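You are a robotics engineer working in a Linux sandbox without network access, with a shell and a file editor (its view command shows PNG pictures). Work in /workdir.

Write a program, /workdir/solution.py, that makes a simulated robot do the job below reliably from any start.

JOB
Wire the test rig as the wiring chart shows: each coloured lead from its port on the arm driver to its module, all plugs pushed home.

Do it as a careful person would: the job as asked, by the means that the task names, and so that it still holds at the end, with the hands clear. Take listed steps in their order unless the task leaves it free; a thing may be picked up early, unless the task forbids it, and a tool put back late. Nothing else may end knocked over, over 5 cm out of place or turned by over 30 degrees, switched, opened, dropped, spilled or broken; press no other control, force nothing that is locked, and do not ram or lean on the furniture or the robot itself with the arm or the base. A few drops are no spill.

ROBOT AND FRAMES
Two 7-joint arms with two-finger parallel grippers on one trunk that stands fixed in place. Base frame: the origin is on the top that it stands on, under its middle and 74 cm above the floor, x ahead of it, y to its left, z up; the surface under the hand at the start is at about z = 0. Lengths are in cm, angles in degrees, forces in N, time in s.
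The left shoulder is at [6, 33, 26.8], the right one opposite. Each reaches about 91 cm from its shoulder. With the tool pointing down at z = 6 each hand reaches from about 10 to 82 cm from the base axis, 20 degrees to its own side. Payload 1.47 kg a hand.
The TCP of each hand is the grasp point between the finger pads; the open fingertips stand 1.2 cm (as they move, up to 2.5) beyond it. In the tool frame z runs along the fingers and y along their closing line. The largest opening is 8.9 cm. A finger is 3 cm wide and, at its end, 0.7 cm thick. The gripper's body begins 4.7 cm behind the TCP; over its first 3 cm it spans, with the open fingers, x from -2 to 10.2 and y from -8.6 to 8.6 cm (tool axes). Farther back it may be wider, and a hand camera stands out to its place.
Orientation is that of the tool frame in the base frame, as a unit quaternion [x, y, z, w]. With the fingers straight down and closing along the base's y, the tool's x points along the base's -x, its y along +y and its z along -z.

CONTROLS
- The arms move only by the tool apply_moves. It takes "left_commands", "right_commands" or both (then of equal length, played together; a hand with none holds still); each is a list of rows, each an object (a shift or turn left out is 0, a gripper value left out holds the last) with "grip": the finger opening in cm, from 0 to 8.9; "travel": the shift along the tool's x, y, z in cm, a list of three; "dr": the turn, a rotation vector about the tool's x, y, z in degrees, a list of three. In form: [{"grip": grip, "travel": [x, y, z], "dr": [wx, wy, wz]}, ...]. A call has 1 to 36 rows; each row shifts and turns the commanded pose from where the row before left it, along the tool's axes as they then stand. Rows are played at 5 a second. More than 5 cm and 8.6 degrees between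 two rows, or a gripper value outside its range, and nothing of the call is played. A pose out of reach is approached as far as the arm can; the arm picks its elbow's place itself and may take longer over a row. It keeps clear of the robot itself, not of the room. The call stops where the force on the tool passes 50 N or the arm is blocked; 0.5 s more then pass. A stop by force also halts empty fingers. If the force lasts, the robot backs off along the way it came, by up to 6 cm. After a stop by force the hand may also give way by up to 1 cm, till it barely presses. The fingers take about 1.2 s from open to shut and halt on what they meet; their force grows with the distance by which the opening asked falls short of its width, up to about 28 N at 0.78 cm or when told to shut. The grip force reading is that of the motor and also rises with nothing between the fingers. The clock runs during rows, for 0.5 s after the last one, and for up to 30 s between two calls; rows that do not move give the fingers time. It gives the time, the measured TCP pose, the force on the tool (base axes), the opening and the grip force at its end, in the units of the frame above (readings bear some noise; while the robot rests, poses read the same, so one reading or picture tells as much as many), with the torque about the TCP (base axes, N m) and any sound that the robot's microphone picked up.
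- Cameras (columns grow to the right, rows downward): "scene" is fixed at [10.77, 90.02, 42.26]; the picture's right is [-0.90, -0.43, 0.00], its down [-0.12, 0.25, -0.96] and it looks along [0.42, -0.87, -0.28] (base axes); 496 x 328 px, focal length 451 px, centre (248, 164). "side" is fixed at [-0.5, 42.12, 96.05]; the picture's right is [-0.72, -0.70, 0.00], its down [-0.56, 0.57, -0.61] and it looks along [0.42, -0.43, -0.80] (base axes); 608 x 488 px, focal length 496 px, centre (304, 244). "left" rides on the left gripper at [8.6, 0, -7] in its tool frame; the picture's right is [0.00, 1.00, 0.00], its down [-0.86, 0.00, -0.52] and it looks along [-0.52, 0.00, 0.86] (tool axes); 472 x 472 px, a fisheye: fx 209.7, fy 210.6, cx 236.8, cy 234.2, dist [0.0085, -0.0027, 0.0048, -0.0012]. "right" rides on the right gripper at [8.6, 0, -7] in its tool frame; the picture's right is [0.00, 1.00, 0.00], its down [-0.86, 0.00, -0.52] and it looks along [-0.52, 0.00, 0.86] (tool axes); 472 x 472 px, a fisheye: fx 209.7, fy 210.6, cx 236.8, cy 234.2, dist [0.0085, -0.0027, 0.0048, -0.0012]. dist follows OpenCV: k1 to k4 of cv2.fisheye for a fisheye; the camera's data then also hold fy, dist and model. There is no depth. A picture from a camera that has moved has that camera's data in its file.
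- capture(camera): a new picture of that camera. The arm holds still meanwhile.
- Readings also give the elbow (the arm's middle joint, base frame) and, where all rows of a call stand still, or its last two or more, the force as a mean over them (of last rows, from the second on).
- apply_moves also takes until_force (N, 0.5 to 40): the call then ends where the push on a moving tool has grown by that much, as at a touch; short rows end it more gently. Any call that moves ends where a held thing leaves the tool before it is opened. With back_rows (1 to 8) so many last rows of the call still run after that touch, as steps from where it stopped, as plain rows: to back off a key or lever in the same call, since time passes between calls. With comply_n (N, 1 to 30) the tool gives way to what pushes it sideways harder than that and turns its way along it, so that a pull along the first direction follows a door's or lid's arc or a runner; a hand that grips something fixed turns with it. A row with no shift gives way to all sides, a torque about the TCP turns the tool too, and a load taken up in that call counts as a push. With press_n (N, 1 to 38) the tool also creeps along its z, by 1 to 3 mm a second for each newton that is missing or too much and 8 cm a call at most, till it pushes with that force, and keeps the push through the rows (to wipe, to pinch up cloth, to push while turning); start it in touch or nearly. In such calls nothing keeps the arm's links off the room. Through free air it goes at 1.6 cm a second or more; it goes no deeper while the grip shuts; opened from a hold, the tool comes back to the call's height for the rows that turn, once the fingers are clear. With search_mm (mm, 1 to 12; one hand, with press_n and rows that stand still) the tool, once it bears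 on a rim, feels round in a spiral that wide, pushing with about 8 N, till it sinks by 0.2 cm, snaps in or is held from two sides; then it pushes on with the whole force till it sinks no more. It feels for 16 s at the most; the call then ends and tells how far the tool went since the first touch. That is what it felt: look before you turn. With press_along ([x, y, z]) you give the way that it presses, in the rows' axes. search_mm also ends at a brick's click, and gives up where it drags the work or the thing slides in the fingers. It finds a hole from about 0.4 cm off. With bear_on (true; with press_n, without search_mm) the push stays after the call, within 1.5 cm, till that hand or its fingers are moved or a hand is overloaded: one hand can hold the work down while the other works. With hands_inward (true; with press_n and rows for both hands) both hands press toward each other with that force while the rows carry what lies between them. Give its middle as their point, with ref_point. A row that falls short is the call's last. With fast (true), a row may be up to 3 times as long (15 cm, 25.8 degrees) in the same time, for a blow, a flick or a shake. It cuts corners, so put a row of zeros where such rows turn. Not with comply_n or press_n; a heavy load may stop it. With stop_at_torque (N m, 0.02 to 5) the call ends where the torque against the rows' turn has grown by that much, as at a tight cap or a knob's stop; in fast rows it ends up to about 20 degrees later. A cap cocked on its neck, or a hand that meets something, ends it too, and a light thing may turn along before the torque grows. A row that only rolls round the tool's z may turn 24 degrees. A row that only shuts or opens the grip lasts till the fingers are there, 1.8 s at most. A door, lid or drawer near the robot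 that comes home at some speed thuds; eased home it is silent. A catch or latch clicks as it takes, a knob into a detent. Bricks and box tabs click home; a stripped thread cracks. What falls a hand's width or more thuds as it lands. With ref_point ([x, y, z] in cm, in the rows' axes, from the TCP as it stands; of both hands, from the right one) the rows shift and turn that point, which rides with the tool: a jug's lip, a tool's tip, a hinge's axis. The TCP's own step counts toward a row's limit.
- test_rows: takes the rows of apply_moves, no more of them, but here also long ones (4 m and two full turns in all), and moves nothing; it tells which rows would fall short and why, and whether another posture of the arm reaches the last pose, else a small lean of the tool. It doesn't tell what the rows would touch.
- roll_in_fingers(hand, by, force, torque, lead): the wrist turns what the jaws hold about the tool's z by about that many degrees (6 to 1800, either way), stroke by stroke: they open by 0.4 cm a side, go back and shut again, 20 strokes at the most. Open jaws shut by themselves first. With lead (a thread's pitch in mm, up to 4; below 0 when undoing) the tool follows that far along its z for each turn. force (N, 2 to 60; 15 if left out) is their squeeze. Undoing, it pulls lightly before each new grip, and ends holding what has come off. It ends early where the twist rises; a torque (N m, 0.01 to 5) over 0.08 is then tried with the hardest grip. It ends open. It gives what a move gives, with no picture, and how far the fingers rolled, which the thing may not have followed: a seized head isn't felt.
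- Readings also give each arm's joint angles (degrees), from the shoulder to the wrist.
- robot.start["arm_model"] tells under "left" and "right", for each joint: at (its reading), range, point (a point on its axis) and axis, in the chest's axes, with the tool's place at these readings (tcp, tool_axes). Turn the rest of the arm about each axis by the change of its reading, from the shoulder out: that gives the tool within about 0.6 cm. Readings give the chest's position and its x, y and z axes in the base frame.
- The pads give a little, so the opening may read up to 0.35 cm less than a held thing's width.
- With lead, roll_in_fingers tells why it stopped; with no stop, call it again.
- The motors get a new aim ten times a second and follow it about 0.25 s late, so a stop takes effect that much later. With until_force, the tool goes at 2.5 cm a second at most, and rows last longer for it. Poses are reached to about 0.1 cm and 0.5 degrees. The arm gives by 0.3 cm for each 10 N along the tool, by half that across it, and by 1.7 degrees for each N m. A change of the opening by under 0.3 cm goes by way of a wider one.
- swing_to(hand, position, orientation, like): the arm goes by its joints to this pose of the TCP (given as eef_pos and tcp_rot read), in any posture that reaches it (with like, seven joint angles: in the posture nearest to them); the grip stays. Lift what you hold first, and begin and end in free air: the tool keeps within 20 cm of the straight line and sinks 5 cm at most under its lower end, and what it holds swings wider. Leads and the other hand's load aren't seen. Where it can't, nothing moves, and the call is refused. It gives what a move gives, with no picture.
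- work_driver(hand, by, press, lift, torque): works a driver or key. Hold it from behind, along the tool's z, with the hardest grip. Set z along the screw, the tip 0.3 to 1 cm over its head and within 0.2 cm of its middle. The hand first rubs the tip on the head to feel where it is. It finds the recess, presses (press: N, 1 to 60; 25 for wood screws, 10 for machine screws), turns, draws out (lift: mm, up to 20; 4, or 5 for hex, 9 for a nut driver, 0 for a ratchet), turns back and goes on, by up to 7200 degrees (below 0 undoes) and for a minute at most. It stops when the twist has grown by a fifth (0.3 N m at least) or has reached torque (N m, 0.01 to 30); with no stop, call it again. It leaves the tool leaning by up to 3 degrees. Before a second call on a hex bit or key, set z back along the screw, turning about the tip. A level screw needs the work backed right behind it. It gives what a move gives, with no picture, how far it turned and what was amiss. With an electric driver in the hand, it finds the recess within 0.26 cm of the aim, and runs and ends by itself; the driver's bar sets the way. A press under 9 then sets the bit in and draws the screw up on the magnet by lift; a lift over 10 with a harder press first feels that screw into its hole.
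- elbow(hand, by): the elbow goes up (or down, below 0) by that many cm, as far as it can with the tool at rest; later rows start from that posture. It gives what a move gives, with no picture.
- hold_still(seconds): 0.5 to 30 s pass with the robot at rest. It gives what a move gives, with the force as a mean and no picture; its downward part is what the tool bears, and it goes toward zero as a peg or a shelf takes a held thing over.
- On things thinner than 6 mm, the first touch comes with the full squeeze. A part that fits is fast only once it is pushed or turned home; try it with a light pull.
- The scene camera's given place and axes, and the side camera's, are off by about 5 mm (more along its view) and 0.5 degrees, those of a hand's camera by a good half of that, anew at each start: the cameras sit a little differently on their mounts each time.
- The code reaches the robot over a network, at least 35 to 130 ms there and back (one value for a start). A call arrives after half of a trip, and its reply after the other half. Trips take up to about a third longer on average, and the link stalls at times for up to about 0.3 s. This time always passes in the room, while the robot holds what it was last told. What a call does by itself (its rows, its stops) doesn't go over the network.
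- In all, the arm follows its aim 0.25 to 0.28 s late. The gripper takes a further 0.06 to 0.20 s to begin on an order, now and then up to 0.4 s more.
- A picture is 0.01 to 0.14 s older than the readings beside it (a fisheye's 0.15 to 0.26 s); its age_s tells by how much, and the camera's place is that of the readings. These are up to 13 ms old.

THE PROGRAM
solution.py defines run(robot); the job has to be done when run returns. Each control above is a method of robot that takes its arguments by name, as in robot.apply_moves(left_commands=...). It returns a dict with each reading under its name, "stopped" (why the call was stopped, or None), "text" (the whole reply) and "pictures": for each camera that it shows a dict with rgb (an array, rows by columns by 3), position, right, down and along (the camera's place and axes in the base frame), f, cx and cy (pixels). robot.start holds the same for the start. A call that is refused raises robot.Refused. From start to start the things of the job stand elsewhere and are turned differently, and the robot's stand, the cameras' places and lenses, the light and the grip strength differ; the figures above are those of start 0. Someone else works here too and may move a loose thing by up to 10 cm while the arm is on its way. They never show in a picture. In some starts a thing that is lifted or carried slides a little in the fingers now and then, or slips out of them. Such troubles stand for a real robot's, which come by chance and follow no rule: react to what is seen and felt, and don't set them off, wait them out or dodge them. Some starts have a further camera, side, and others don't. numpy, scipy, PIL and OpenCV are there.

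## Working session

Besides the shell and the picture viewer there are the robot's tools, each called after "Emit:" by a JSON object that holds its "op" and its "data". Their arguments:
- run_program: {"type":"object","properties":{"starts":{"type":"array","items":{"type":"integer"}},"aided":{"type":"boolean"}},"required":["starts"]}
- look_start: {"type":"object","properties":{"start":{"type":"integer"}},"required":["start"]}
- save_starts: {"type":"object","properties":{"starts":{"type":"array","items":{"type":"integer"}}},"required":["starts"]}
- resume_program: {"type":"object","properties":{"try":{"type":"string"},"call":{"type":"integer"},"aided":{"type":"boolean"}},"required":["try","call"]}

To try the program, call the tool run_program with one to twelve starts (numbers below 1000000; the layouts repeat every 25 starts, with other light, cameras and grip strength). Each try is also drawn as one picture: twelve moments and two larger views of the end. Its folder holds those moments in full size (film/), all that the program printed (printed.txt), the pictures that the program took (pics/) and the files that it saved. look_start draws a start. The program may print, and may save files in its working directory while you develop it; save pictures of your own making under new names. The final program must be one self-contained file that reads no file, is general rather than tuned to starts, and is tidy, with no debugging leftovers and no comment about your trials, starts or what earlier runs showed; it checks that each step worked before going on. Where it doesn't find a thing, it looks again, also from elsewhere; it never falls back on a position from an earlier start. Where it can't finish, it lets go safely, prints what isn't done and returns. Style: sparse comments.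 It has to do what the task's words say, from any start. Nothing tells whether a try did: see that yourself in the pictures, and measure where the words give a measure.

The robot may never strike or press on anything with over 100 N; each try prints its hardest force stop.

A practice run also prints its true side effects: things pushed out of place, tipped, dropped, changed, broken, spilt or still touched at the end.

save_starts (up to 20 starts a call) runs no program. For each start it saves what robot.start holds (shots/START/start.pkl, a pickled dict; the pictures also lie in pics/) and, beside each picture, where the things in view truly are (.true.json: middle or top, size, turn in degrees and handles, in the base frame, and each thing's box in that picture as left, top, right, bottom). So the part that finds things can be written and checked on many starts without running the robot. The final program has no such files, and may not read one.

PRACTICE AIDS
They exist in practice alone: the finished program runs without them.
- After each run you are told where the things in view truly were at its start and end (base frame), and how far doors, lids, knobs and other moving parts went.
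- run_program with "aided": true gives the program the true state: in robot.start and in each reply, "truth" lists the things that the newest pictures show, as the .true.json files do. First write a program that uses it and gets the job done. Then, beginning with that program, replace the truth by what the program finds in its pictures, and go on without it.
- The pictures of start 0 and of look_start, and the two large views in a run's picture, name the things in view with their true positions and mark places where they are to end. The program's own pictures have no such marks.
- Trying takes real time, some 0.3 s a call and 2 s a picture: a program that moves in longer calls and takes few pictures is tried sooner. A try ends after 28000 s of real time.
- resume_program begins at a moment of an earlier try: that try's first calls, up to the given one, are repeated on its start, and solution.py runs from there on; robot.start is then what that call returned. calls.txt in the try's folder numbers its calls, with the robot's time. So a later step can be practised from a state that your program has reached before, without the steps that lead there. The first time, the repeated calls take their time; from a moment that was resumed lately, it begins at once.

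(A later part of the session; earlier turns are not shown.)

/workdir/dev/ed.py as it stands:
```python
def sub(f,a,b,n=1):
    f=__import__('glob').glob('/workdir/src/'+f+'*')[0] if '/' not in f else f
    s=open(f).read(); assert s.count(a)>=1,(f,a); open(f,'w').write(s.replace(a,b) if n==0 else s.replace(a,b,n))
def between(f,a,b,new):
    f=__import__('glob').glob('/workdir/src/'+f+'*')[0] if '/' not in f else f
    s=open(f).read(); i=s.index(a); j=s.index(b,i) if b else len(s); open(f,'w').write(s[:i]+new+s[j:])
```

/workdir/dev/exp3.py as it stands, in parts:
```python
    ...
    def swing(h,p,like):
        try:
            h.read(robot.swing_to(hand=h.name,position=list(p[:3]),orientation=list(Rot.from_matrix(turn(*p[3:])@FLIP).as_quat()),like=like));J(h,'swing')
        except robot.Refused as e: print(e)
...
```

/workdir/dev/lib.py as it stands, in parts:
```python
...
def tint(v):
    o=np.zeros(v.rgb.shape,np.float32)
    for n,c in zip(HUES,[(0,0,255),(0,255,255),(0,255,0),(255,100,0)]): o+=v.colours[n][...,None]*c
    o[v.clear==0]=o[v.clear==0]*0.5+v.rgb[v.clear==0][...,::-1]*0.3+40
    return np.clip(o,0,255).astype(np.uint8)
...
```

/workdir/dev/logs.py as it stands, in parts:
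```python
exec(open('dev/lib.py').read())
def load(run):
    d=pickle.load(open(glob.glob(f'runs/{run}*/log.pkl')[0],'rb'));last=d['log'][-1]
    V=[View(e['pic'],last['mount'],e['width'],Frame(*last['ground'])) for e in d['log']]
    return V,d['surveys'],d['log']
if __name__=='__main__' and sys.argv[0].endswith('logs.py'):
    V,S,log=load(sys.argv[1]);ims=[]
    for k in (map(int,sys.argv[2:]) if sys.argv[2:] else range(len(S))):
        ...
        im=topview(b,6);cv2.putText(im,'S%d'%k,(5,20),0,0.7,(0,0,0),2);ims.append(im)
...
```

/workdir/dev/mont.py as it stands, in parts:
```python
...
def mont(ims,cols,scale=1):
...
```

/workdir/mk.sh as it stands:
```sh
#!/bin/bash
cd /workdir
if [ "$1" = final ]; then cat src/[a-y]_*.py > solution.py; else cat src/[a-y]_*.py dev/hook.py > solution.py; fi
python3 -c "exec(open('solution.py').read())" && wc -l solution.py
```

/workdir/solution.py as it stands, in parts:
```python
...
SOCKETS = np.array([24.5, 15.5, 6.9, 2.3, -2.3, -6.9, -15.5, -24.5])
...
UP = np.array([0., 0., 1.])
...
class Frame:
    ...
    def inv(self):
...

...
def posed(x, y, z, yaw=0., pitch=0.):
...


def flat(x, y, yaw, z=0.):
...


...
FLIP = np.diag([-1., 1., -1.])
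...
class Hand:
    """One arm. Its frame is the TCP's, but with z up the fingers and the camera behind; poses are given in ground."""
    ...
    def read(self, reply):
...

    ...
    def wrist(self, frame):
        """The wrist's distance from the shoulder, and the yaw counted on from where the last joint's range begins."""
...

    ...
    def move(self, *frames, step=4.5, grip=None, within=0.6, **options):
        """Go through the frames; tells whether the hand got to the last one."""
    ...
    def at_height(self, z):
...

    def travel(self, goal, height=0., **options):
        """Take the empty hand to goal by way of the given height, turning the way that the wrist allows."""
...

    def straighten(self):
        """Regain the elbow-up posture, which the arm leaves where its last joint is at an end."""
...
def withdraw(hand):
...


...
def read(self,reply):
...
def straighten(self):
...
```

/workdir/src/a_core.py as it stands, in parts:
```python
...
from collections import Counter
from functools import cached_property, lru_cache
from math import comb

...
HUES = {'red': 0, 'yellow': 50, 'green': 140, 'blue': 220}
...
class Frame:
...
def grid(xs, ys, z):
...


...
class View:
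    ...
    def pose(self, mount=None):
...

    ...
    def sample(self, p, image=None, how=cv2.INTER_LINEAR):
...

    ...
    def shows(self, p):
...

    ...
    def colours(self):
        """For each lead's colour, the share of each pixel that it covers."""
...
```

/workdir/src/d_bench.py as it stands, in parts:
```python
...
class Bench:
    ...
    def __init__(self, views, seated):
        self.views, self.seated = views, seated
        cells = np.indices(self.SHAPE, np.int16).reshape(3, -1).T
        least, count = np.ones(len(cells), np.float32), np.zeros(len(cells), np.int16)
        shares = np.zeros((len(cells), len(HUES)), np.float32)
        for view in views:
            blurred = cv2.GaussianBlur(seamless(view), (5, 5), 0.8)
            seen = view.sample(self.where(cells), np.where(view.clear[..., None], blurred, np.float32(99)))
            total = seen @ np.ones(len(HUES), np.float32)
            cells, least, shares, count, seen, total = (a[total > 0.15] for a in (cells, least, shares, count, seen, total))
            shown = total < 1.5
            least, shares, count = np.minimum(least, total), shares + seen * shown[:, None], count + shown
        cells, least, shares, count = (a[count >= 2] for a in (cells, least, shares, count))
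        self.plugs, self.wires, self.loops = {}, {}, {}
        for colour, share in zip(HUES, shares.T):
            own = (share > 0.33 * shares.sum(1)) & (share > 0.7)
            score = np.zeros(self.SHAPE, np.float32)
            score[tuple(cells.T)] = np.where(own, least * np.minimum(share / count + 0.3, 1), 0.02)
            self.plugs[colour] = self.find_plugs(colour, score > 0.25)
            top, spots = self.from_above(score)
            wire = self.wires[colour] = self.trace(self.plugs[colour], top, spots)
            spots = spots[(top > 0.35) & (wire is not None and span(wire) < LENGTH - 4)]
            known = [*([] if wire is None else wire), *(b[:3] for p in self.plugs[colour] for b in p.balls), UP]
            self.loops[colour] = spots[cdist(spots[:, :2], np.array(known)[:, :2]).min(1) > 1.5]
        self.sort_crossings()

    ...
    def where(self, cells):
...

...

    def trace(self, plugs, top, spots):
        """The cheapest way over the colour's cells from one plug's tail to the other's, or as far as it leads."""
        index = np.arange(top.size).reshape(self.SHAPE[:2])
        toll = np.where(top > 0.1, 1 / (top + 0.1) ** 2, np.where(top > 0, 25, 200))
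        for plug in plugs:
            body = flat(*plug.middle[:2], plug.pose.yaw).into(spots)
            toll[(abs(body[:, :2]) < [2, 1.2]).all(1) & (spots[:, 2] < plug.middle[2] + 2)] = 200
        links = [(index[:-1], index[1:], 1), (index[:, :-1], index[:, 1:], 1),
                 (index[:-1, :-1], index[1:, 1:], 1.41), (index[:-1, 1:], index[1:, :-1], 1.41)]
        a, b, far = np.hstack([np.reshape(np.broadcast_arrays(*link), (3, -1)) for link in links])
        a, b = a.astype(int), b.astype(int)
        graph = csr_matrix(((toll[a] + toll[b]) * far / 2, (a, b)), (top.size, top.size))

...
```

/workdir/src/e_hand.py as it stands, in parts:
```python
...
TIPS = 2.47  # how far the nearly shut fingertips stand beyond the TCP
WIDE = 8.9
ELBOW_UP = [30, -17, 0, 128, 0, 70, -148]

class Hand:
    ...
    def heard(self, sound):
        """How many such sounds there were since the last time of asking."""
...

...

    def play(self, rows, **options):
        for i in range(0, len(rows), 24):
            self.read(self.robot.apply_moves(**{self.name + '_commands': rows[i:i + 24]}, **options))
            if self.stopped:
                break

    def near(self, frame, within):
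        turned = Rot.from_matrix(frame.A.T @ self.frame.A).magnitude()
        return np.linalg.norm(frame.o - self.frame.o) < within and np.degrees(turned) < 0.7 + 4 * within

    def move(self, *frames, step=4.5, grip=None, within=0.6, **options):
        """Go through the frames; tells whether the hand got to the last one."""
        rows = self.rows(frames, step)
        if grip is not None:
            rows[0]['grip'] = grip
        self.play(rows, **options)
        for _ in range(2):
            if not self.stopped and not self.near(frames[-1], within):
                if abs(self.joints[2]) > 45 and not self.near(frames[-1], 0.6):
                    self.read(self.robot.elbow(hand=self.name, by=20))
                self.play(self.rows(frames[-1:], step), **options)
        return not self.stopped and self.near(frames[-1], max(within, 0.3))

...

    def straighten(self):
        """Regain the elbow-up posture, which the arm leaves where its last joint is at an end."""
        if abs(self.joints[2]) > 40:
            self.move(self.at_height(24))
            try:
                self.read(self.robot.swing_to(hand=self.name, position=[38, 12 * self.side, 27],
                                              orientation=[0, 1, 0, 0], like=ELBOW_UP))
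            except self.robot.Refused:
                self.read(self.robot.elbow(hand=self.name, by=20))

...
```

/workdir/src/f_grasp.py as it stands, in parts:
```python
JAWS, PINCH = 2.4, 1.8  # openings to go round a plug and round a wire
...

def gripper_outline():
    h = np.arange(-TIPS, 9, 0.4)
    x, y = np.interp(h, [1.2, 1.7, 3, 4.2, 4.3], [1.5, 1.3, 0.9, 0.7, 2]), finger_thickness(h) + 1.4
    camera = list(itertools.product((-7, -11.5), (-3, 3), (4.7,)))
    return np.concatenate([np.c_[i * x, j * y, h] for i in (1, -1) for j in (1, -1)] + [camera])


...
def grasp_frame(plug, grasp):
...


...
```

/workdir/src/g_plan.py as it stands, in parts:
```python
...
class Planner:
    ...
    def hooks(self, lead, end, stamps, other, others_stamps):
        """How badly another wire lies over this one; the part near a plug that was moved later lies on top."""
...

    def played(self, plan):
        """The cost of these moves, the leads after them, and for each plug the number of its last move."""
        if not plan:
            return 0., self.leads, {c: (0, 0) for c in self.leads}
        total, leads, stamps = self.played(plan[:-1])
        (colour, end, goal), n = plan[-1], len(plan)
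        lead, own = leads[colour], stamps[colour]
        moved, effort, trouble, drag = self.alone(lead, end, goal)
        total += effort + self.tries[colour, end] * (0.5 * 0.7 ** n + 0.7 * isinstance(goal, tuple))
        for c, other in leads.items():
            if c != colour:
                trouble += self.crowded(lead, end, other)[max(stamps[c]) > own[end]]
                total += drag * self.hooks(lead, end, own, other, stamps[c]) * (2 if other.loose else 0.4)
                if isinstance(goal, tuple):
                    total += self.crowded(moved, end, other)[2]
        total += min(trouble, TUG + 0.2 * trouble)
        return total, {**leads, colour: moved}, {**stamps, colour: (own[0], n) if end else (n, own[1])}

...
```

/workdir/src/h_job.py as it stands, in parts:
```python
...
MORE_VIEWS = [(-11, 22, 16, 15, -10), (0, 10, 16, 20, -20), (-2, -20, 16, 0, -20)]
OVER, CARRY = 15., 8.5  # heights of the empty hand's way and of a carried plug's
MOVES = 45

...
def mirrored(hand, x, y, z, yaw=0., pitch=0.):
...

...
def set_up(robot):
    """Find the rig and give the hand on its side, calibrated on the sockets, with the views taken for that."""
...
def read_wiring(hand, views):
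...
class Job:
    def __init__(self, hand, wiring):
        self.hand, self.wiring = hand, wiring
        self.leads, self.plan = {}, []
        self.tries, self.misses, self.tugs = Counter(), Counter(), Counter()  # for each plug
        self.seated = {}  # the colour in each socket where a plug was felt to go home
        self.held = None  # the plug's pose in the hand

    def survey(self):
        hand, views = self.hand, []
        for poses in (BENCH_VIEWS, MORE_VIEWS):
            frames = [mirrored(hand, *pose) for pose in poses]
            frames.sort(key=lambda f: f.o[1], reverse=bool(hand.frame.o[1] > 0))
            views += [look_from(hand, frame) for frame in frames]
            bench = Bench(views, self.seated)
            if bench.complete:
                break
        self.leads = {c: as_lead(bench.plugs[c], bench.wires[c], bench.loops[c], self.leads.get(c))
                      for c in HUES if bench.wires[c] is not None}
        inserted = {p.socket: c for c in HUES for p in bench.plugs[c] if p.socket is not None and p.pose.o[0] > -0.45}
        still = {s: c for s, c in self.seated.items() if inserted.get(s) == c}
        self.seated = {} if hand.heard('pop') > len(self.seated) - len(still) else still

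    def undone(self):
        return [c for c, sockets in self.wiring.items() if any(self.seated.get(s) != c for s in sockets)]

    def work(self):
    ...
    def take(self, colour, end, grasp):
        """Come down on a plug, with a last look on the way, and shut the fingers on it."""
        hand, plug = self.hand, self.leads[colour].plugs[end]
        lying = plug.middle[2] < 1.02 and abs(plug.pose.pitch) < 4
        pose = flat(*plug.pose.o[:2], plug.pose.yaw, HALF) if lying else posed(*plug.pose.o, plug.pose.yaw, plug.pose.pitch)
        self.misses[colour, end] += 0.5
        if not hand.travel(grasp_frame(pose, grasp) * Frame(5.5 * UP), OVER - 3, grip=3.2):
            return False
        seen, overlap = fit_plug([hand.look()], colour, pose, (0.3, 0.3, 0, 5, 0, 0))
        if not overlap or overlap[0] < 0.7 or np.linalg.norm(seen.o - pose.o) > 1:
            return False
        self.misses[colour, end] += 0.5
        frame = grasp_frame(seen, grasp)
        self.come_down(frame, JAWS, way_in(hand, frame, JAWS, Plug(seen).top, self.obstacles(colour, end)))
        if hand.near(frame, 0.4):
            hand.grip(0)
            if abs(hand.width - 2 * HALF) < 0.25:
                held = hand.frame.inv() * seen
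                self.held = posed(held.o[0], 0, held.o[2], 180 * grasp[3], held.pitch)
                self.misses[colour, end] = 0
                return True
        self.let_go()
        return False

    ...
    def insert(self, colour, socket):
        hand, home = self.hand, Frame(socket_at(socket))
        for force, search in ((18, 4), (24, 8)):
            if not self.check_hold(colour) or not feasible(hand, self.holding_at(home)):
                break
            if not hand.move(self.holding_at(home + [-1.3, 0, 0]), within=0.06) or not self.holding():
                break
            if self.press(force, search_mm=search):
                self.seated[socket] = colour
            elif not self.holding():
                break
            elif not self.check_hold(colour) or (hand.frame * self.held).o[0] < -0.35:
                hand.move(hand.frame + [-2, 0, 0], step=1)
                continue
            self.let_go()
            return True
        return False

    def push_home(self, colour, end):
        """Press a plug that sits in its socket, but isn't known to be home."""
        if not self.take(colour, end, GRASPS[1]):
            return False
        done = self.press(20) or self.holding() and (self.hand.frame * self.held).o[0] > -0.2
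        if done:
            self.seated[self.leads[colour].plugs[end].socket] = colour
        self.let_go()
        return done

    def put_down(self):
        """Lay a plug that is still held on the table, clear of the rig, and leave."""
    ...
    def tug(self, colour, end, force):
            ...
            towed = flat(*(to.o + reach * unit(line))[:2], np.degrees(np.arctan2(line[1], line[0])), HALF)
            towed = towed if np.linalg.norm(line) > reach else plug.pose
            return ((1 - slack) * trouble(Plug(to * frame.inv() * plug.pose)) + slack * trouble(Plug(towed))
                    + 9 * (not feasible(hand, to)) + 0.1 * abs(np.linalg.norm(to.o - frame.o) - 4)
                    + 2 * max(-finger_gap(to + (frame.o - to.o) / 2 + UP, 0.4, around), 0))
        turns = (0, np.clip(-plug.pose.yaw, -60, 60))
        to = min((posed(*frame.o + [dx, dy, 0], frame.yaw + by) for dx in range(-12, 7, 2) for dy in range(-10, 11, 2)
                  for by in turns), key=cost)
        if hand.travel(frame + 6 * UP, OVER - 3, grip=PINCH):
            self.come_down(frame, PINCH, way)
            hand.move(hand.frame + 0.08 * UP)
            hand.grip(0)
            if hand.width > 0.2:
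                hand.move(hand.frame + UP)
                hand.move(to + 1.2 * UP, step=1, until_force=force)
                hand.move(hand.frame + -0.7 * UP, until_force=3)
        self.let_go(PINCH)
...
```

View /workdir/v/b1.png

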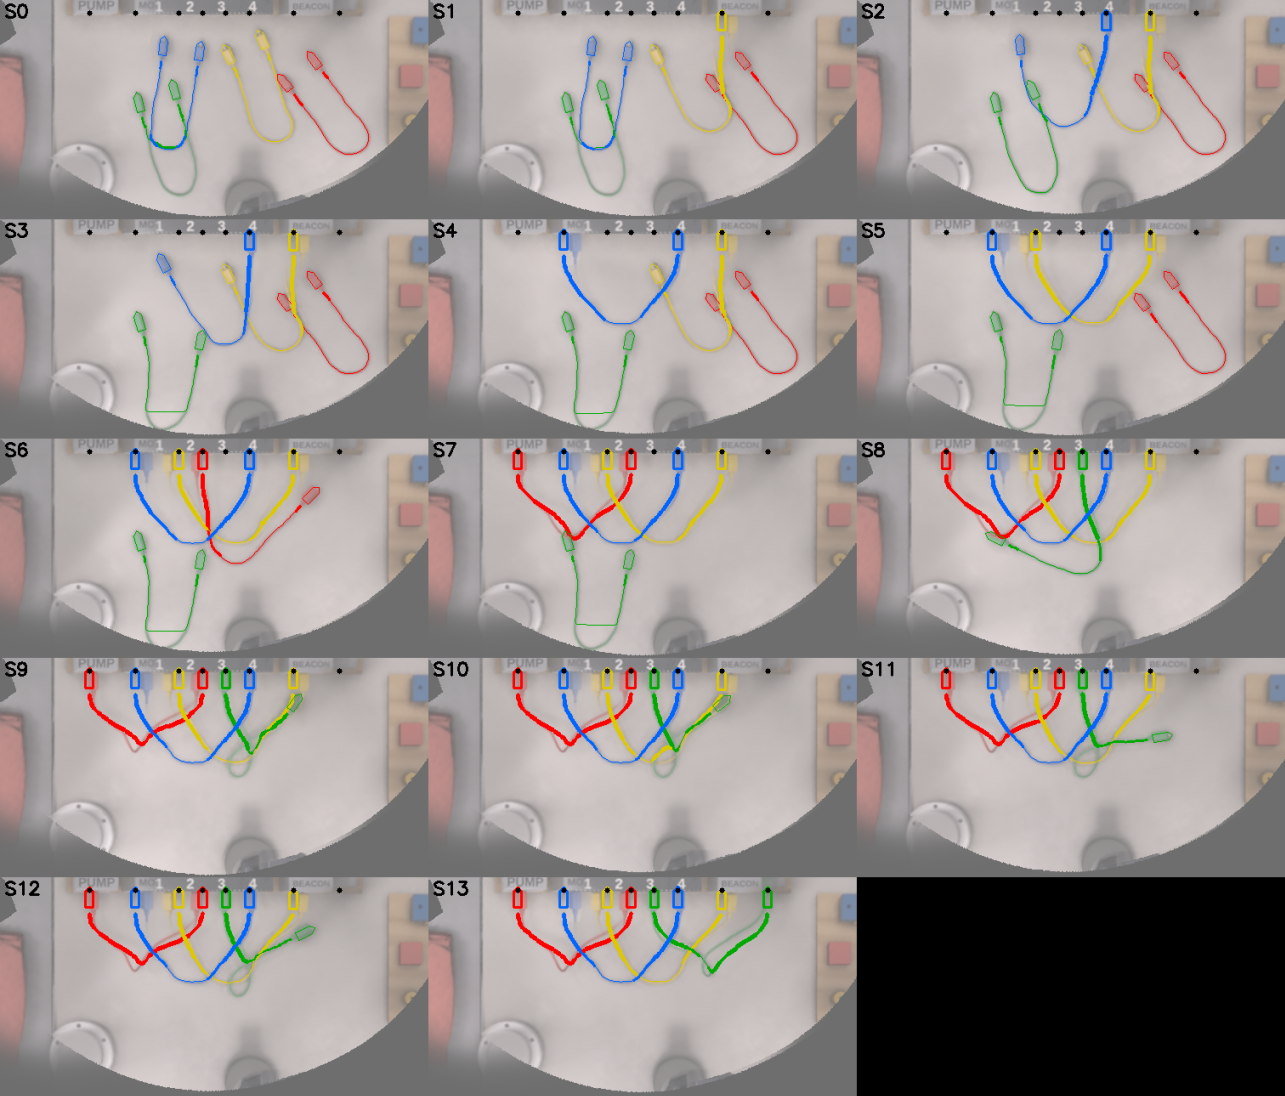

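View /workdir/v/b.png

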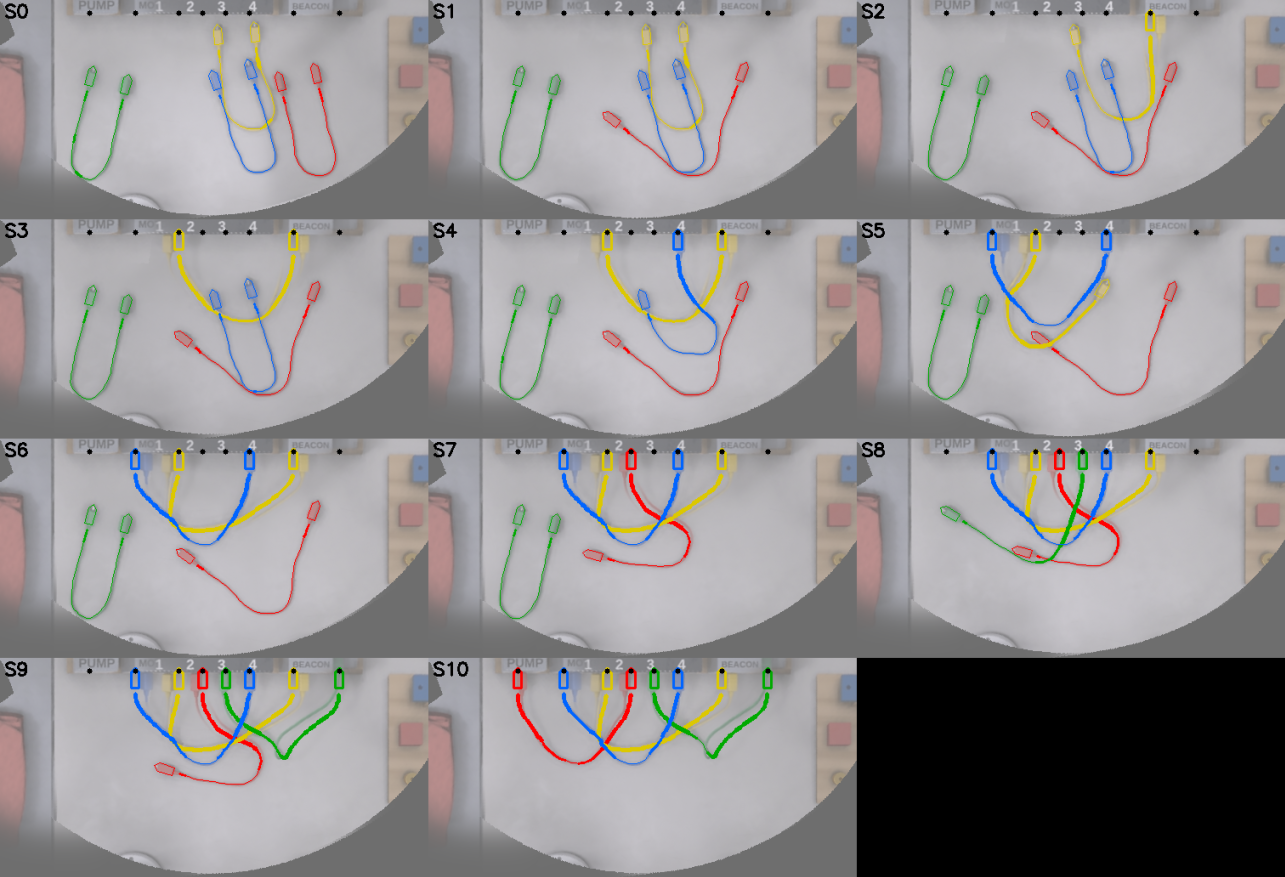

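```bash
cd /workdir; grep -h "take True\|carry " runs/01[34]*/printed.txt | sed 's/^[^a-z]*//; s/hand//; s/w=.*//; s/  */ /g; s/ p-*[0-9.]*)/)/; s/True//' | tr '\n' ' ' | sed 's/take/\ntake/g' | cut -c1-170; awk '$1+0>=531 && $1+0<=570' runs/014_start113/printed.txt | cut -c1-200
```

```text
take  (-3.96 10.38 3.40 y3) [ 21 3 5 152 0 26 -151]  carry  (-16.10 12.70 4.36 y-52) [ 75 -31 -55 172 -46 36 -168]  
take  (-6.17 6.54 2.98 y-2) [ 48 4 -15 152 3 24 -152]  carry  (-16.52 3.94 3.96 y-46) [ 61 -9 -14 164 -6 25 -174]  
take  (-5.40 -9.61 3.13 y2) [ 47 20 2 128 -2 32 -128]  carry  (-4.50 -15.61 6.38 y-0) [ 49 23 3 115 -2 42 -126]  
take  (-5.62 -2.55 2.74 y8) [ 42 13 1 140 0 27 -129]  carry  (-4.52 6.90 6.00 y-0) [ 35 0 -4 149 1 30 -150]  
take  (-16.20 3.13 3.02 y-35) [ 62 -5 -14 163 -3 22 -164]  carry  (-4.88 -2.44 6.22 y-0) [ 54 8 -12 138 3 34 -140]  
take  (-2.85 2.21 2.90 y-12) [ 38 11 -3 141 1 27 -157]  carry  (-4.30 -2.17 6.01 y0) [ 40 9 1 138 0 33 -138]  
take  (-14.51 -15.74 3.04 y-15) [ 55 20 7 128 -5 32 -129]  carry  (-6.76 -10.04 3.95 y-27) [ 44 18 6 129 -4 33 -153]  
take  (-7.47 17.81 2.92 y-40) [ 92 -32 -87 159 -56 38 -165]  carry  (-4.45 15.40 6.13 y0) [ 89 -20 -76 154 -34 36 -137]  
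take  (-8.77 12.59 2.97 y-2) [ 51 -5 -26 162 -6 22 -153]  carry  (-4.43 -24.45 6.17 y0) [ 64 35 -7 96 5 48 -125]  
take  (-7.13 -12.37 3.17 y-7) [ 63 21 -10 126 6 34 -139]  carry  (-4.70 2.18 5.99 y-0) [ 54 2 -16 149 -10 24 -133]  
take  (-13.54 -25.87 2.90 y-68) [ 50 35 18 105 -15 42 -172]  carry  (-4.37 24.45 6.04 y-0) [ 17 -9 -15 159 -5 30 -174]  
take  (-13.19 -3.71 3.08 y-61) [ 157 -21 -110 146 -39 32 -160]  carry  (-4.70 -7.06 6.34 y-0) [ 165 -28 -118 129 -37 43 -107]  
take  (-5.25 -9.38 2.81 y24) [ 35 16 17 135 -10 29 -96]  carry  (-4.31 -15.53 6.05 y0) [ 35 21 22 122 -12 39 -115]  
take  (-7.86 2.92 3.09 y-10) [ 22 -1 23 158 2 23 -146]  carry  (-4.43 -6.91 6.26 y-0) [ 24 10 26 137 -8 34 -124]  
take  (-15.09 7.19 2.95 y25) [ 10 -20 50 172 37 26 -131]  carry  (-21.19 2.76 3.93 y-10) [ 26 -23 50 170 36 30 -148]  
take  (-6.12 9.74 2.94 y28) [ 47 -5 -15 163 -3 22 -117]  carry  (-4.58 15.49 6.09 y-0) [ 46 -16 -27 164 -14 32 -149]  
take  (-8.27 -3.03 2.93 y24) [ 48 6 4 150 -1 25 -104]  carry  (-4.26 6.89 5.95 y0) [ 47 -7 -12 157 -3 30 -142]  
take  (-13.78 -14.22 2.86 y38) [ 69 16 -3 135 2 30 -78]  carry  (-4.62 2.13 5.99 y-0) [ 57 -2 -15 151 -1 31 -138]  
take  (-8.62 -18.54 3.01 y-44) [ 49 24 14 122 -10 35 -154]  carry  (-4.50 24.41 6.17 y0) [ 20 -20 -20 168 -13 32 -168]  
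take  (-21.46 2.89 2.90 y-10) [ 68 -15 -2 173 -2 22 -123]  carry  (-4.59 -2.26 5.95 y0) [ 58 3 -12 145 1 32 -134]  
take  (-17.15 13.83 3.09 y62) [ 85 -62 -74 179 -73 62 -34]  carry False (-5.82 -19.49 11.28 y0) [175 -66 -92 109 -68 80 -78]  
take  (-12.71 -17.25 2.98 y-81) [ 175 -69 -99 122 -76 72 -147]  carry False (-10.46 -19.15 10.75 y-57) [ 175 -65 -91 115 -67 78 -129]  
take  (-8.28 -17.13 2.93 y-62) [ 32 26 30 123 -22 36 -165]  carry  (-4.44 -24.40 6.26 y0) [ 41 34 24 102 -18 48 -107]  
take  (-13.77 -12.88 2.96 y13) [ 24 11 22 144 -9 27 -114]  carry  (-20.87 5.60 3.96 y50) [ 16 -24 15 176 13 27 -111]  
take  (-4.06 -7.97 2.96 y4) [ 31 16 2 134 -1 29 -143]  carry  (-4.35 -15.51 6.11 y-0) [ 37 18 4 124 -2 38 -139]  
take  (-4.44 -0.96 2.87 y10) [ 23 11 1 142 -1 27 -144]  carry  (-4.30 6.99 6.08 y-0) [ 18 2 -4 147 0 31 -167]  
take  (-11.23 -7.32 2.93 y18) [ 37 7 0 147 0 25 -125]  carry  (-4.60 -6.97 6.15 y0) [ 34 10 -2 136 1 34 -148]  
take  (-13.37 -0.33 3.02 y18) [ 22 -2 8 159 0 23 -132]  carry  (-4.52 15.51 6.24 y0) [ 76 -2 -75 149 -4 31 -176]  
take  (-11.10 -5.92 3.00 y-29) [ 38 6 -2 149 0 25 -173]  carry  (-4.47 -15.49 6.28 y-0) [ 43 17 -2 125 1 37 -140]  
take  (-11.60 -19.33 2.89 y-21) [ 39 19 11 130 -6 32 -147]  carry  (-4.33 2.43 6.11 y0) [ 21 4 0 144 0 33 -160]  
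take  (-14.40 17.36 2.98 y-14) [ 55 -23 -70 166 -47 30 -164]  carry  (-4.56 -2.36 6.20 y-0) [ 80 10 -53 141 15 34 -165]  
take  (-11.94 23.17 2.83 y58) [ -7 -5 -7 163 -2 22 -134]  carry  (-4.38 -24.45 6.00 y-0) [ 33 29 16 109 -11 44 -125]  
take  (-19.01 8.95 2.99 y72) [ 6 -19 16 176 14 24 -99]  carry  (-4.49 24.40 6.31 y-0) [ 80 -13 -95 147 -24 34 -175]  
 531/452.4 __init__ S8 True
 531/452.4 improve 6.6 (6.6) g1>7
 531/452.4 ways [((2.4, 0, -0.3, 0), 7), ((2.4, 15, -0.22, 0), 7)]
 538/459.6 fit_plug   #58 (-15.96 15.90 0.80 y62 p0.0) d=(0.07 -0.05 0.00 y-1 p0.0)[0.89]
 557/473.6 take True hand (-17.15 13.83 3.09 y62 p0.3) [ 85 -62 -74 179 -73  62 -34] w=1.59 plug (-16.06 15.95 0.80 y62 p-0.0)
 570/479.5       # left ['left hand out of reach, approached as far as the arm can: row 18 (row 18: joint 1 at its end (1 is at the shoulder); short by 2.0 '] (-5.91 -19.46 11.30 y-0 p0.2) [176. -67. 
```

```bash
cd /workdir; cat > dev/x_swing.py <<'E'

def run(robot):
    hand, idle = Hand(robot, 'left'), Hand(robot, 'right')
    withdraw(idle)
    hand.straighten()
    J=lambda:np.round(hand.joints).astype(int)
    for rig,pick,goals in ((37.5,(-17.15,13.83,62),(7,)),(37.5,(-12.7,-17.25,-81),(7,0)),(42.5,(-13.2,-3.7,-61),(7,0)),(42.5,(-7.5,17.8,-40),(7,0)),(42.5,(-20,-11,-95),(7,)),(42.5,(-15,22,0),(4,0))):
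      for g in goals:
        G=flat(rig,7,0);hand.frame=G.inv()*hand.ground*hand.frame;hand.ground=G
        f=posed(pick[0],pick[1],6,pick[2]);print('---',rig,pick,g,np.round(hand.wrist(f)))
        hand.travel(posed(-14,3,22,-5,-5));hand.straighten()
        top=G*(f+16*UP)
        try:
            hand.read(robot.swing_to(hand='left',position=top.o.tolist(),orientation=Rot.from_matrix(top.A@FLIP).as_quat().tolist(),like=[-20,30,70,145,-35,45,-160]))
        except robot.Refused as e: print('refused',e);hand.travel(f+16*UP)
        print('swung',J());print(hand.move(f),J())
        print(hand.move(f+5*UP,posed(-6.4,SOCKETS[g],11),step=3.5),J())
        print(hand.move(posed(-4.4,SOCKETS[g],7),step=3.5),J())
        hand.move(hand.at_height(22))
E
cat src/[a-y]_*.py dev/x_swing.py > solution.py
```

```text
(no output)
```

Emit:
{"op": "run_program", "data": {"starts": [3], "aided": true}}

```text
start 3: the program ran to its end; ended at 168 s after 87 calls; force stops 0; side effects: none; picture: runs/015_start3/film.png
truly, at the start (base frame, cm): yellow lead middle [30.2, 8.1, 0.3]; yellow plug middle [42.4, 8.9, 0.8], turned -103.0 degrees; yellow plug middle [40.7, 1.9, 0.8], turned -103.0 degrees; red lead middle [29.3, -5.5, 0.3]; red plug middle [41.2, -2.9, 0.8], turned -95.0 degrees; red plug middle [40.6, -10.1, 0.8], turned -95.0 degrees; green lead middle [23.3, 30.1, 0.3]; green plug middle [34.3, 35.5, 0.8], turned -81.0 degrees; green plug middle [35.4, 28.4, 0.8], turned -81.0 degrees; blue lead middle [33.0, 25.5, 0.3]; blue plug middle [45.2, 29.6, 0.8], turned -116.0 degrees; blue plug middle [42.0, 23.1, 0.8], turned -116.0 degrees; folded red t-shirt middle [29.0, 58.8, 3.1], turned -89.0 degrees; rubber pad middle [35.0, -25.8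, 1.4], turned -90.0 degrees; folded red t-shirt middle [29.3, 59.2, 1.0], turned -91.0 degrees; clamp plate middle [43.0, -32.0, 2.3], turned -90.0 degrees
truly, at the end (base frame, cm): yellow lead middle [30.2, 8.1, 0.3]; yellow plug middle [42.4, 8.9, 0.8], turned -103.0 degrees; yellow plug middle [40.7, 1.9, 0.8], turned -103.0 degrees; red lead middle [29.3, -5.5, 0.3]; red plug middle [41.2, -2.9, 0.8], turned -95.0 degrees; red plug middle [40.6, -10.1, 0.8], turned -95.0 degrees; green lead middle [23.3, 30.1, 0.3]; green plug middle [34.3, 35.5, 0.8], turned -81.0 degrees; green plug middle [35.4, 28.4, 0.8], turned -81.0 degrees; blue lead middle [33.0, 25.5, 0.3]; blue plug middle [45.2, 29.6, 0.8], turned -116.0 degrees; blue plug middle [42.0, 23.1, 0.8], turned -116.0 degrees; relay middle [35.0, -39.0, 2.4], turned -90.0 degrees; vacuum pump middle [35.0, -32.8, 3.8], turned -90.0 degrees; thumb nut middle [26.7, -38.2, 1.5], turned -90.0 degrees; pump chassis middle [31.0, -57.0, 4.1], turned -90.0 degrees
--- 37.5 (-17.15, 13.83, 62) 7 [ 19. 102.  62.]
swung [ 43 -64  -2 163  -2  81 -75]
True [ 70 -56 -49 181 -50  55 -47]
False [175 -65 -92 111 -67  79 -68]
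False [176 -65 -93 111 -68  79 -68]
--- 37.5 (-12.7, -17.25, -81) 7 [ 47. -14. -81.]
swung [ -17   24   92  116  -26   67 -175]
True [   1   41   70  124  -51   53 -159]
True [ 20  38  53 101 -35  59 -94]
True [ 21  42  49 101 -38  55 -94]
--- 37.5 (-12.7, -17.25, -81) 0 [ 47. -14. -81.]
swung [ -16   24   92  116  -26   67 -175]
True [   1   41   70  124  -51   53 -159]
True [-120   63  119  164  -55   71 -135]
True [-113   55  107  162  -63   62 -132]
--- 42.5 (-13.2, -3.7, -61) 7 [ 38.  -9. -61.]
swung [ -61   35  122  134  -31   70 -163]
True [ -36   25   85  145  -41   40 -159]
True [  22   40   48   94  -34   60 -100]
True [  22   45   45   94  -36   57 -101]
--- 42.5 (-13.2, -3.7, -61) 0 [ 38.  -9. -61.]
swung [ -61   35  122  134  -31   70 -163]
True [ -35   25   84  145  -40   40 -159]
True [-114   48  114  156  -50   60 -139]
True [-104   39  102  154  -54   50 -138]
--- 42.5 (-7.5, 17.8, -40) 7 [ 30. -24. -40.]
swung [ -87   71  126  144  -50   94 -156]
True [ -87   72   98  156  -75   78 -152]
True [  8  59  73  93 -58  74 -88]
True [ 10  62  69  91 -60  72 -90]
--- 42.5 (-7.5, 17.8, -40) 0 [ 30. -24. -40.]
swung [ -87   71  126  144  -50   94 -156]
True [ -87   72   98  155  -75   77 -152]
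True [-103   71  109  154  -65   80 -127]
True [ -97   69   98  152  -72   75 -126]
--- 42.5 (-20, -11, -95) 7 [ 41. -29. -95.]
swung [ -31   44  112  128  -42   76 -175]
True [ -18   52   86  136  -64   61 -165]
True [ 13  48  62  95 -46  66 -93]
True [ 15  53  58  92 -48  64 -95]
--- 42.5 (-15, 22, 0) 4 [22. 11.  0.]
swung [  35  -58  -19  159  -17   78 -152]
True [  32  -37  -31  177  -29   39 -150]
True [  60    0  -17  138    0   42 -137]
True [  58    8  -16  137    4   35 -141]
--- 42.5 (-15, 22, 0) 0 [22. 11.  0.]
swung [  35  -58  -20  159  -17   78 -152]
True [  32  -36  -31  177  -29   39 -150]
True [  38  -27  -38  159  -23   45 -159]
True [  43  -14  -44  158  -18   34 -164]
```

```bash
cd /workdir; python3 - <<'E'
exec(open('dev/ed.py').read())
sub('e','ELBOW_UP = [30, -17, 0, 128, 0, 70, -148]','ELBOW_UP, ELBOW_OUT = [30, -17, 0, 128, 0, 70, -148], [-20, 30, 70, 145, -35, 45, -160]')
between('e','    def play(self','    def near','''    def play(self, rows, **options):
        """An elbow that is swung aside near the shoulder is raised on the way, or the first joint would run to its end."""
        while rows:
            cramped = self.joints[1] < -10 and self.joints[2] < -45 and not options
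            now, rows = (rows[:4], rows[4:]) if cramped else (rows[:24], rows[24:])
            self.read(self.robot.apply_moves(**{self.name + '_commands': now}, **options))
            if self.stopped:
                break
            if cramped and rows:
                self.raise_elbow()

    def raise_elbow(self):
        self.read(self.robot.elbow(hand=self.name, by=20))

''')
sub('e','''                    self.read(self.robot.elbow(hand=self.name, by=20))
                self.play''','''                    self.raise_elbow()
                self.play''')
between('e','    def straighten','    def grip','''    def swing(self, goal, posture):
        """Go high above goal by the joints, into about that posture."""
        self.move(self.at_height(24))
        goal = self.ground * goal + (25 - goal.o[2]) * UP
        try:
            self.read(self.robot.swing_to(hand=self.name, position=goal.o.tolist(), like=posture,
                                          orientation=Rot.from_matrix(goal.A @ FLIP).as_quat().tolist()))
        except self.robot.Refused:
            self.raise_elbow()

    def straighten(self):
        """Regain the elbow-up posture, which the arm leaves where its last joint is at an end."""
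        if abs(self.joints[2]) > 35:
            self.swing(self.ground.inv() * flat(38, 12 * self.side, 0), ELBOW_UP)

    def hover(self, goal, opening):
        """Travel to a place over the work; the elbow goes out where the last joint can't turn far enough."""
        if self.wrist(goal)[1] < 4:
            self.swing(goal, ELBOW_OUT)
        return self.travel(goal, OVER, grip=opening)

''')
sub('e','WIDE = 8.9\n','WIDE, OVER = 8.9, 12.  # the largest opening, and the height of the empty hand\'s way\n')
sub('h',"OVER, CARRY = 15., 8.5  # heights of the empty hand's way and of a carried plug's\nMOVES = 45","CARRY = 8.5  # the height of a carried plug\nMOVES = 60")
sub('h','hand.travel(grasp_frame(pose, grasp) * Frame(5.5 * UP), OVER - 3, grip=3.2)','hand.hover(grasp_frame(pose, grasp) * Frame(5.5 * UP), 3.2)')
sub('h','hand.travel(frame + 6 * UP, OVER - 3, grip=PINCH)','hand.hover(frame + 6 * UP, PINCH)')
between('h','        inserted = {p.socket','    def undone','''        depths = {(p.socket, c): p.pose.o[0] for c in HUES for p in bench.plugs[c]}
        still = {s: c for s, c in self.seated.items() if depths.get((s, c), -9) > self.least_depth[s]}
        self.seated = {} if hand.heard('pop') > len(self.seated) - len(still) else still
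        for socket, colour in self.seated.items():
            self.least_depth[socket] = max(self.least_depth[socket], min(depths[socket, colour], 0.03) - 0.12)

''')
sub('h',"        self.held = None  # the plug's pose","        self.least_depth = {}  # a plug seen farther out than this is pushed again\n        self.held = None  # the plug's pose")
sub('h',"                self.seated[socket] = colour\n","                self.seated[socket], self.least_depth[socket] = colour, -0.15\n")
sub('h',"""            self.seated[self.leads[colour].plugs[end].socket] = colour
""","""            socket = self.leads[colour].plugs[end].socket
            self.seated[socket], self.least_depth[socket] = colour, -0.4
""")
# planner: a hooked, seated wire that is too short to follow
sub('g',"total += drag * self.hooks(lead, end, own, other, stamps[c]) * (2 if other.loose else 0.4)","""if hooked := self.hooks(lead, end, own, other, stamps[c]):
                    detour = sum(dist(moved.plugs[end].tail, p.tail) for p in other.plugs)
                    total += drag * hooked * (2 if other.loose else min(0.4 + 0.1 * max(detour - 32, 0), 1.5))""")
sub('a','from math import comb','from math import comb, dist')
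# trace through what no two views show
sub('d',"        toll = np.where(top > 0.1, 1 / (top + 0.1) ** 2, np.where(top > 0, 25, 200))\n","        toll = np.where(top > 0.1, 1 / (top + 0.1) ** 2, np.where(top > 0, 25, np.where(self.hidden, 12, 200)))\n")
sub('d',"        least, count = np.ones(len(cells)","        self.hidden = sum(view.shows(self.where(cells[::self.SHAPE[2]])) for view in views) < 2\n        least, count = np.ones(len(cells)")
between('h','def run(',None,'''def run(robot):
    job = None
    try:
        hand, views = set_up(robot)
        job = Job(hand, read_wiring(hand, views))
        job.work()
    except (Stuck, robot.Refused) as error:
        print('Stopped:', error)
    if job is None:
        print('Not done: no lead is plugged in.')
        return
    print(f'Not done: {", ".join(job.undone())}.' if job.undone() else 'All leads are plugged in as the chart shows.')
    with suppress(robot.Refused):
        job.put_down()
        job.hand.travel(mirrored(job.hand, -12, 8, 26), grip=WIDE)
''')
sub('a','from functools','from contextlib import suppress\nfrom functools')
E
./mk.sh; python3 dev/logs.py 014_start113 0 3 9 10 12 13| cut -c1-150
```

```text
1451 solution.py
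0 [7, 8, 9, 10] 4.0 True
  red    None (-12.28 -13.03 0.93) y39 p2 q0.91 | None (-7.88 -18.81 0.89) y37 p1 q0.91 L=37.5
  yellow None (-6.57 -2.18 0.87) y24 p1 q0.89 | None (-3.69 -8.82 0.86) y24 p2 q0.86 L=37.5
  green  None (-13.52 8.15 0.90) y16 p1 q0.83 | None (-16.01 14.98 0.88) y13 p2 q0.83 L=20.6
  blue   None (-5.90 2.63 0.88) y-9 p2 q0.90 | None (-4.92 9.81 0.86) y-7 p2 q0.88 L=38.2
3 [24, 25, 26, 27] 3.6 True
  red    None (-12.30 -13.09 0.90) y38 p1 q0.91 | None (-7.90 -18.81 0.88) y37 p0 q0.90 L=37.6
  yellow 6 (-0.00 -15.50 4.00) y0 p0 q0.90 | None (-6.59 -2.17 0.91) y25 p1 q0.89 L=37.9
  green  None (-19.56 2.43 0.90) y-10 p1 q0.85 | None (-16.00 15.01 0.91) y17 p2 q0.82 L=33.6
  blue   5 (0.06 -6.90 4.00) y0 p0 q0.82 | None (-4.51 10.58 0.86) y27 p0 q0.87 L=38.0
9 [59, 60, 61, 62] 2.7 True
  red    0 (0.03 24.50 4.00) y0 p0 q0.91 | 3 (0.06 2.30 4.00) y0 p0 q0.88 L=34.5
  yellow 6 (0.01 -15.50 4.00) y0 p0 q0.90 | 2 (0.07 6.90 4.00) y0 p0 q0.88 L=38.1
  green  4 (0.05 -2.30 4.00) y0 p0 q0.86 | None (-4.85 -16.64 0.74) y-37 p-13 q0.90 L=25.0
  blue   1 (0.03 15.50 4.00) y0 p0 q0.90 | 5 (0.08 -6.90 4.00) y0 p0 q0.84 L=38.4
10 [64, 65, 66, 67] 3.1 True
  red    0 (0.03 24.50 4.00) y0 p0 q0.91 | 3 (0.08 2.30 4.00) y0 p0 q0.87 L=34.4
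  yellow 2 (0.08 6.90 4.00) y0 p0 q0.88 | 6 (-0.22 -15.50 4.00) y0 p0 q0.86 L=46.0
  green  4 (0.04 -2.30 4.00) y0 p0 q0.86 | None (-5.08 -16.50 0.87) y-49 p-7 q0.86 L=24.2
  blue   1 (0.03 15.50 4.00) y0 p0 q0.90 | 5 (0.09 -6.90 4.00) y0 p0 q0.85 L=38.4
12 [73, 74, 75, 76] 2.8 True
  red    0 (0.03 24.50 4.00) y0 p0 q0.90 | 3 (0.08 2.30 4.00) y0 p0 q0.87 L=34.4
  yellow 2 (0.07 6.90 4.00) y0 p0 q0.91 | 6 (-0.25 -15.50 4.00) y0 p0 q0.82 L=38.3
  green  4 (0.06 -2.30 4.00) y0 p0 q0.86 | None (-7.32 -18.93 0.83) y-63 p-2 q0.87 L=21.5
  blue   1 (0.04 15.50 4.00) y0 p0 q0.90 | 5 (0.05 -6.90 4.00) y0 p0 q0.84 L=38.4
13 [79, 80, 81, 82] 2.7 True
  red    0 (0.03 24.50 4.00) y0 p0 q0.91 | 3 (0.09 2.30 4.00) y0 p0 q0.86 L=34.4
  yellow 2 (0.08 6.90 4.00) y0 p0 q0.89 | 6 (-0.24 -15.50 4.00) y0 p0 q0.81 L=38.2
  green  7 (0.01 -24.50 4.00) y0 p0 q0.88 | 4 (0.07 -2.30 4.00) y0 p0 q0.86 L=36.6
  blue   1 (0.04 15.50 4.00) y0 p0 q0.90 | 5 (0.11 -6.90 4.00) y0 p0 q0.85 L=38.4
```

View /workdir/v/b.png

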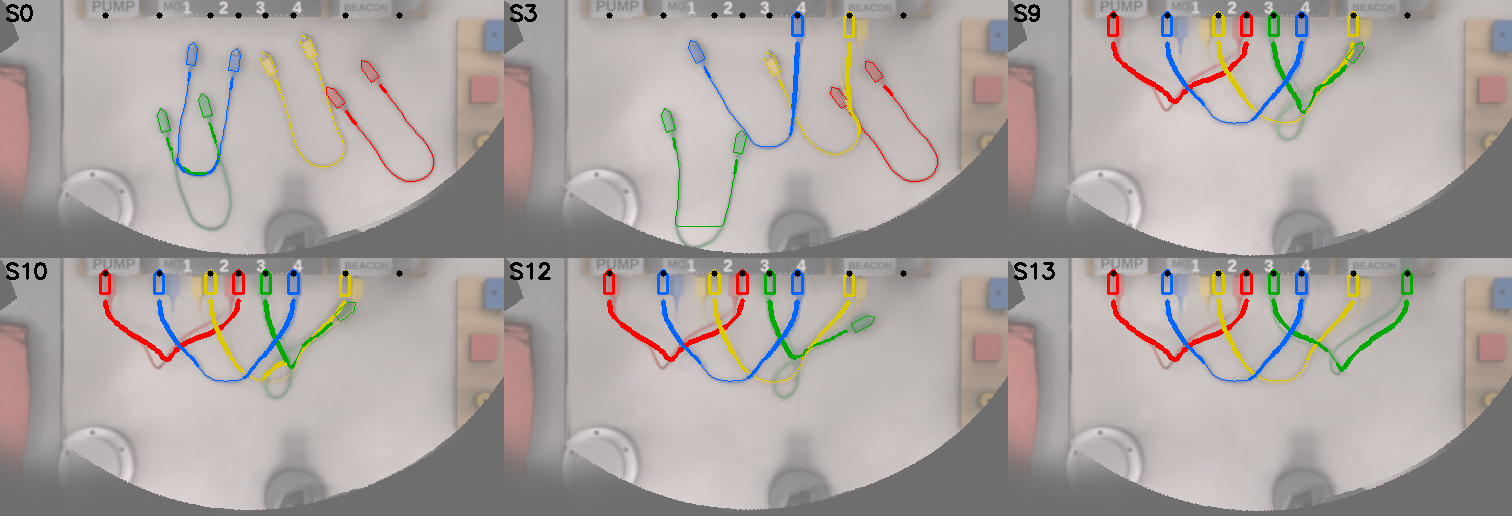

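```bash
cd /workdir; cat > /tmp/r.py <<'E'
exec(open('dev/logs.py').read().split("if __name__")[0])
V,S,log=load('014_start113');vs=[V[n] for n in S[0][0]]
ims=[]
for v in vs:
    P=grid(np.arange(-20,-42,-0.1),np.arange(20,-5,-0.1),0.2)
    a=v.sample(P,v.rgb)[...,::-1];b=v.sample(P,tint(v))
    print(np.linalg.norm(v.pose().o-[-35,7,0]),v.pose().o)
    ims+=[a,b]
cv2.imwrite('v/t.png',mont(ims[::2]+ims[1::2],4))
E
python3 /tmp/r.py
```

```text
42.79472555488677 [-20.582 -26.101  22.975]
45.1257087662113 [-0.307 -5.329 26.09 ]
27.762201015854675 [-22.19    3.666  24.403]
48.408852469452235 [-0.973 28.698 26.735]
```

View /workdir/v/t.png

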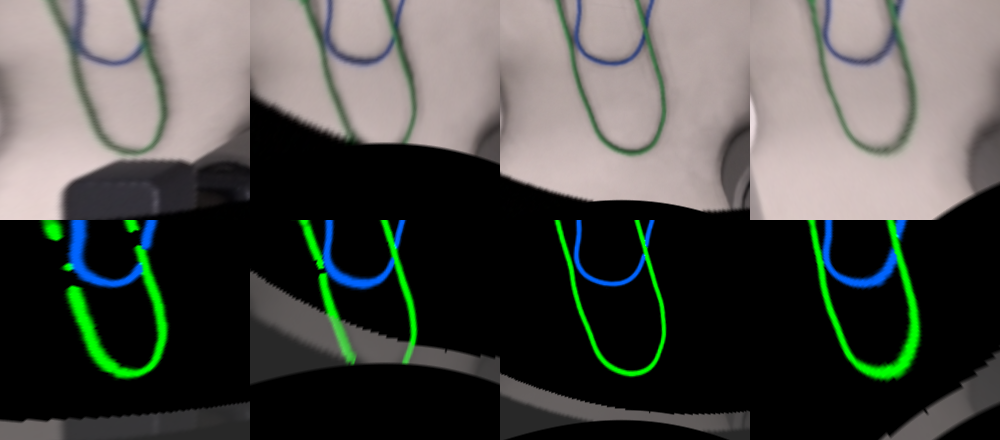

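```bash
cd /workdir; python3 - <<'E'
exec(open('dev/ed.py').read())
sub('d',"        self.hidden = sum(view.shows(self.where(cells[::self.SHAPE[2]])) for view in views) < 2\n","        table = self.where(cells[::self.SHAPE[2]])\n")
sub('d',"            wire = self.wires[colour] = self.trace(self.plugs[colour], top, spots)","""            likely = sum(view.shows(table) & (view.sample(table, view.colours[colour]) < 0.2) for view in views) < 2
            wire = self.wires[colour] = self.trace(self.plugs[colour], top, spots, likely)""")
sub('d',"np.where(top > 0, 25, np.where(self.hidden, 12, 200)))","np.where(likely, 14, np.where(top > 0, 30, 200)))")
sub('d',"def trace(self, plugs, top, spots):","def trace(self, plugs, top, spots, likely):")
E
python3 dev/logs.py 014_start113 0 3 9 10 12 13| grep -o "L=.*" | tr '\n' ' '; cp v/b.png v/b1.png; python3 dev/logs.py 013 13 14 15 18 21 22| grep -o "L=.*" | tr '\n' ' '; python3 -c "
import cv2,numpy as np
cv2.imwrite('v/b.png',np.r_[cv2.imread('v/b1.png'),cv2.imread('v/b.png')])"
```

```text
L=37.5 L=37.5 L=37.4 L=37.9 L=37.6 L=37.9 L=37.1 L=38.0 L=34.5 L=38.1 L=25.0 L=38.4 L=34.4 L=38.2 L=20.3 L=38.4 L=34.4 L=38.3 L=21.5 L=38.4 L=34.4 L=38.2 L=36.6 L=38.4 L=37.7 L=38.2 L=27.5 L=38.2 L=37.9 L=37.6 L=28.3 L=38.1 L=37.6 L=37.8 L=27.0 L=37.9 L=37.2 L=37.9 L=27.4 L=38.2 L=35.8 L=37.8 L=27.0 L=38.1 L=29.9 L=32.7 L=25.2 L=38.3 
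```

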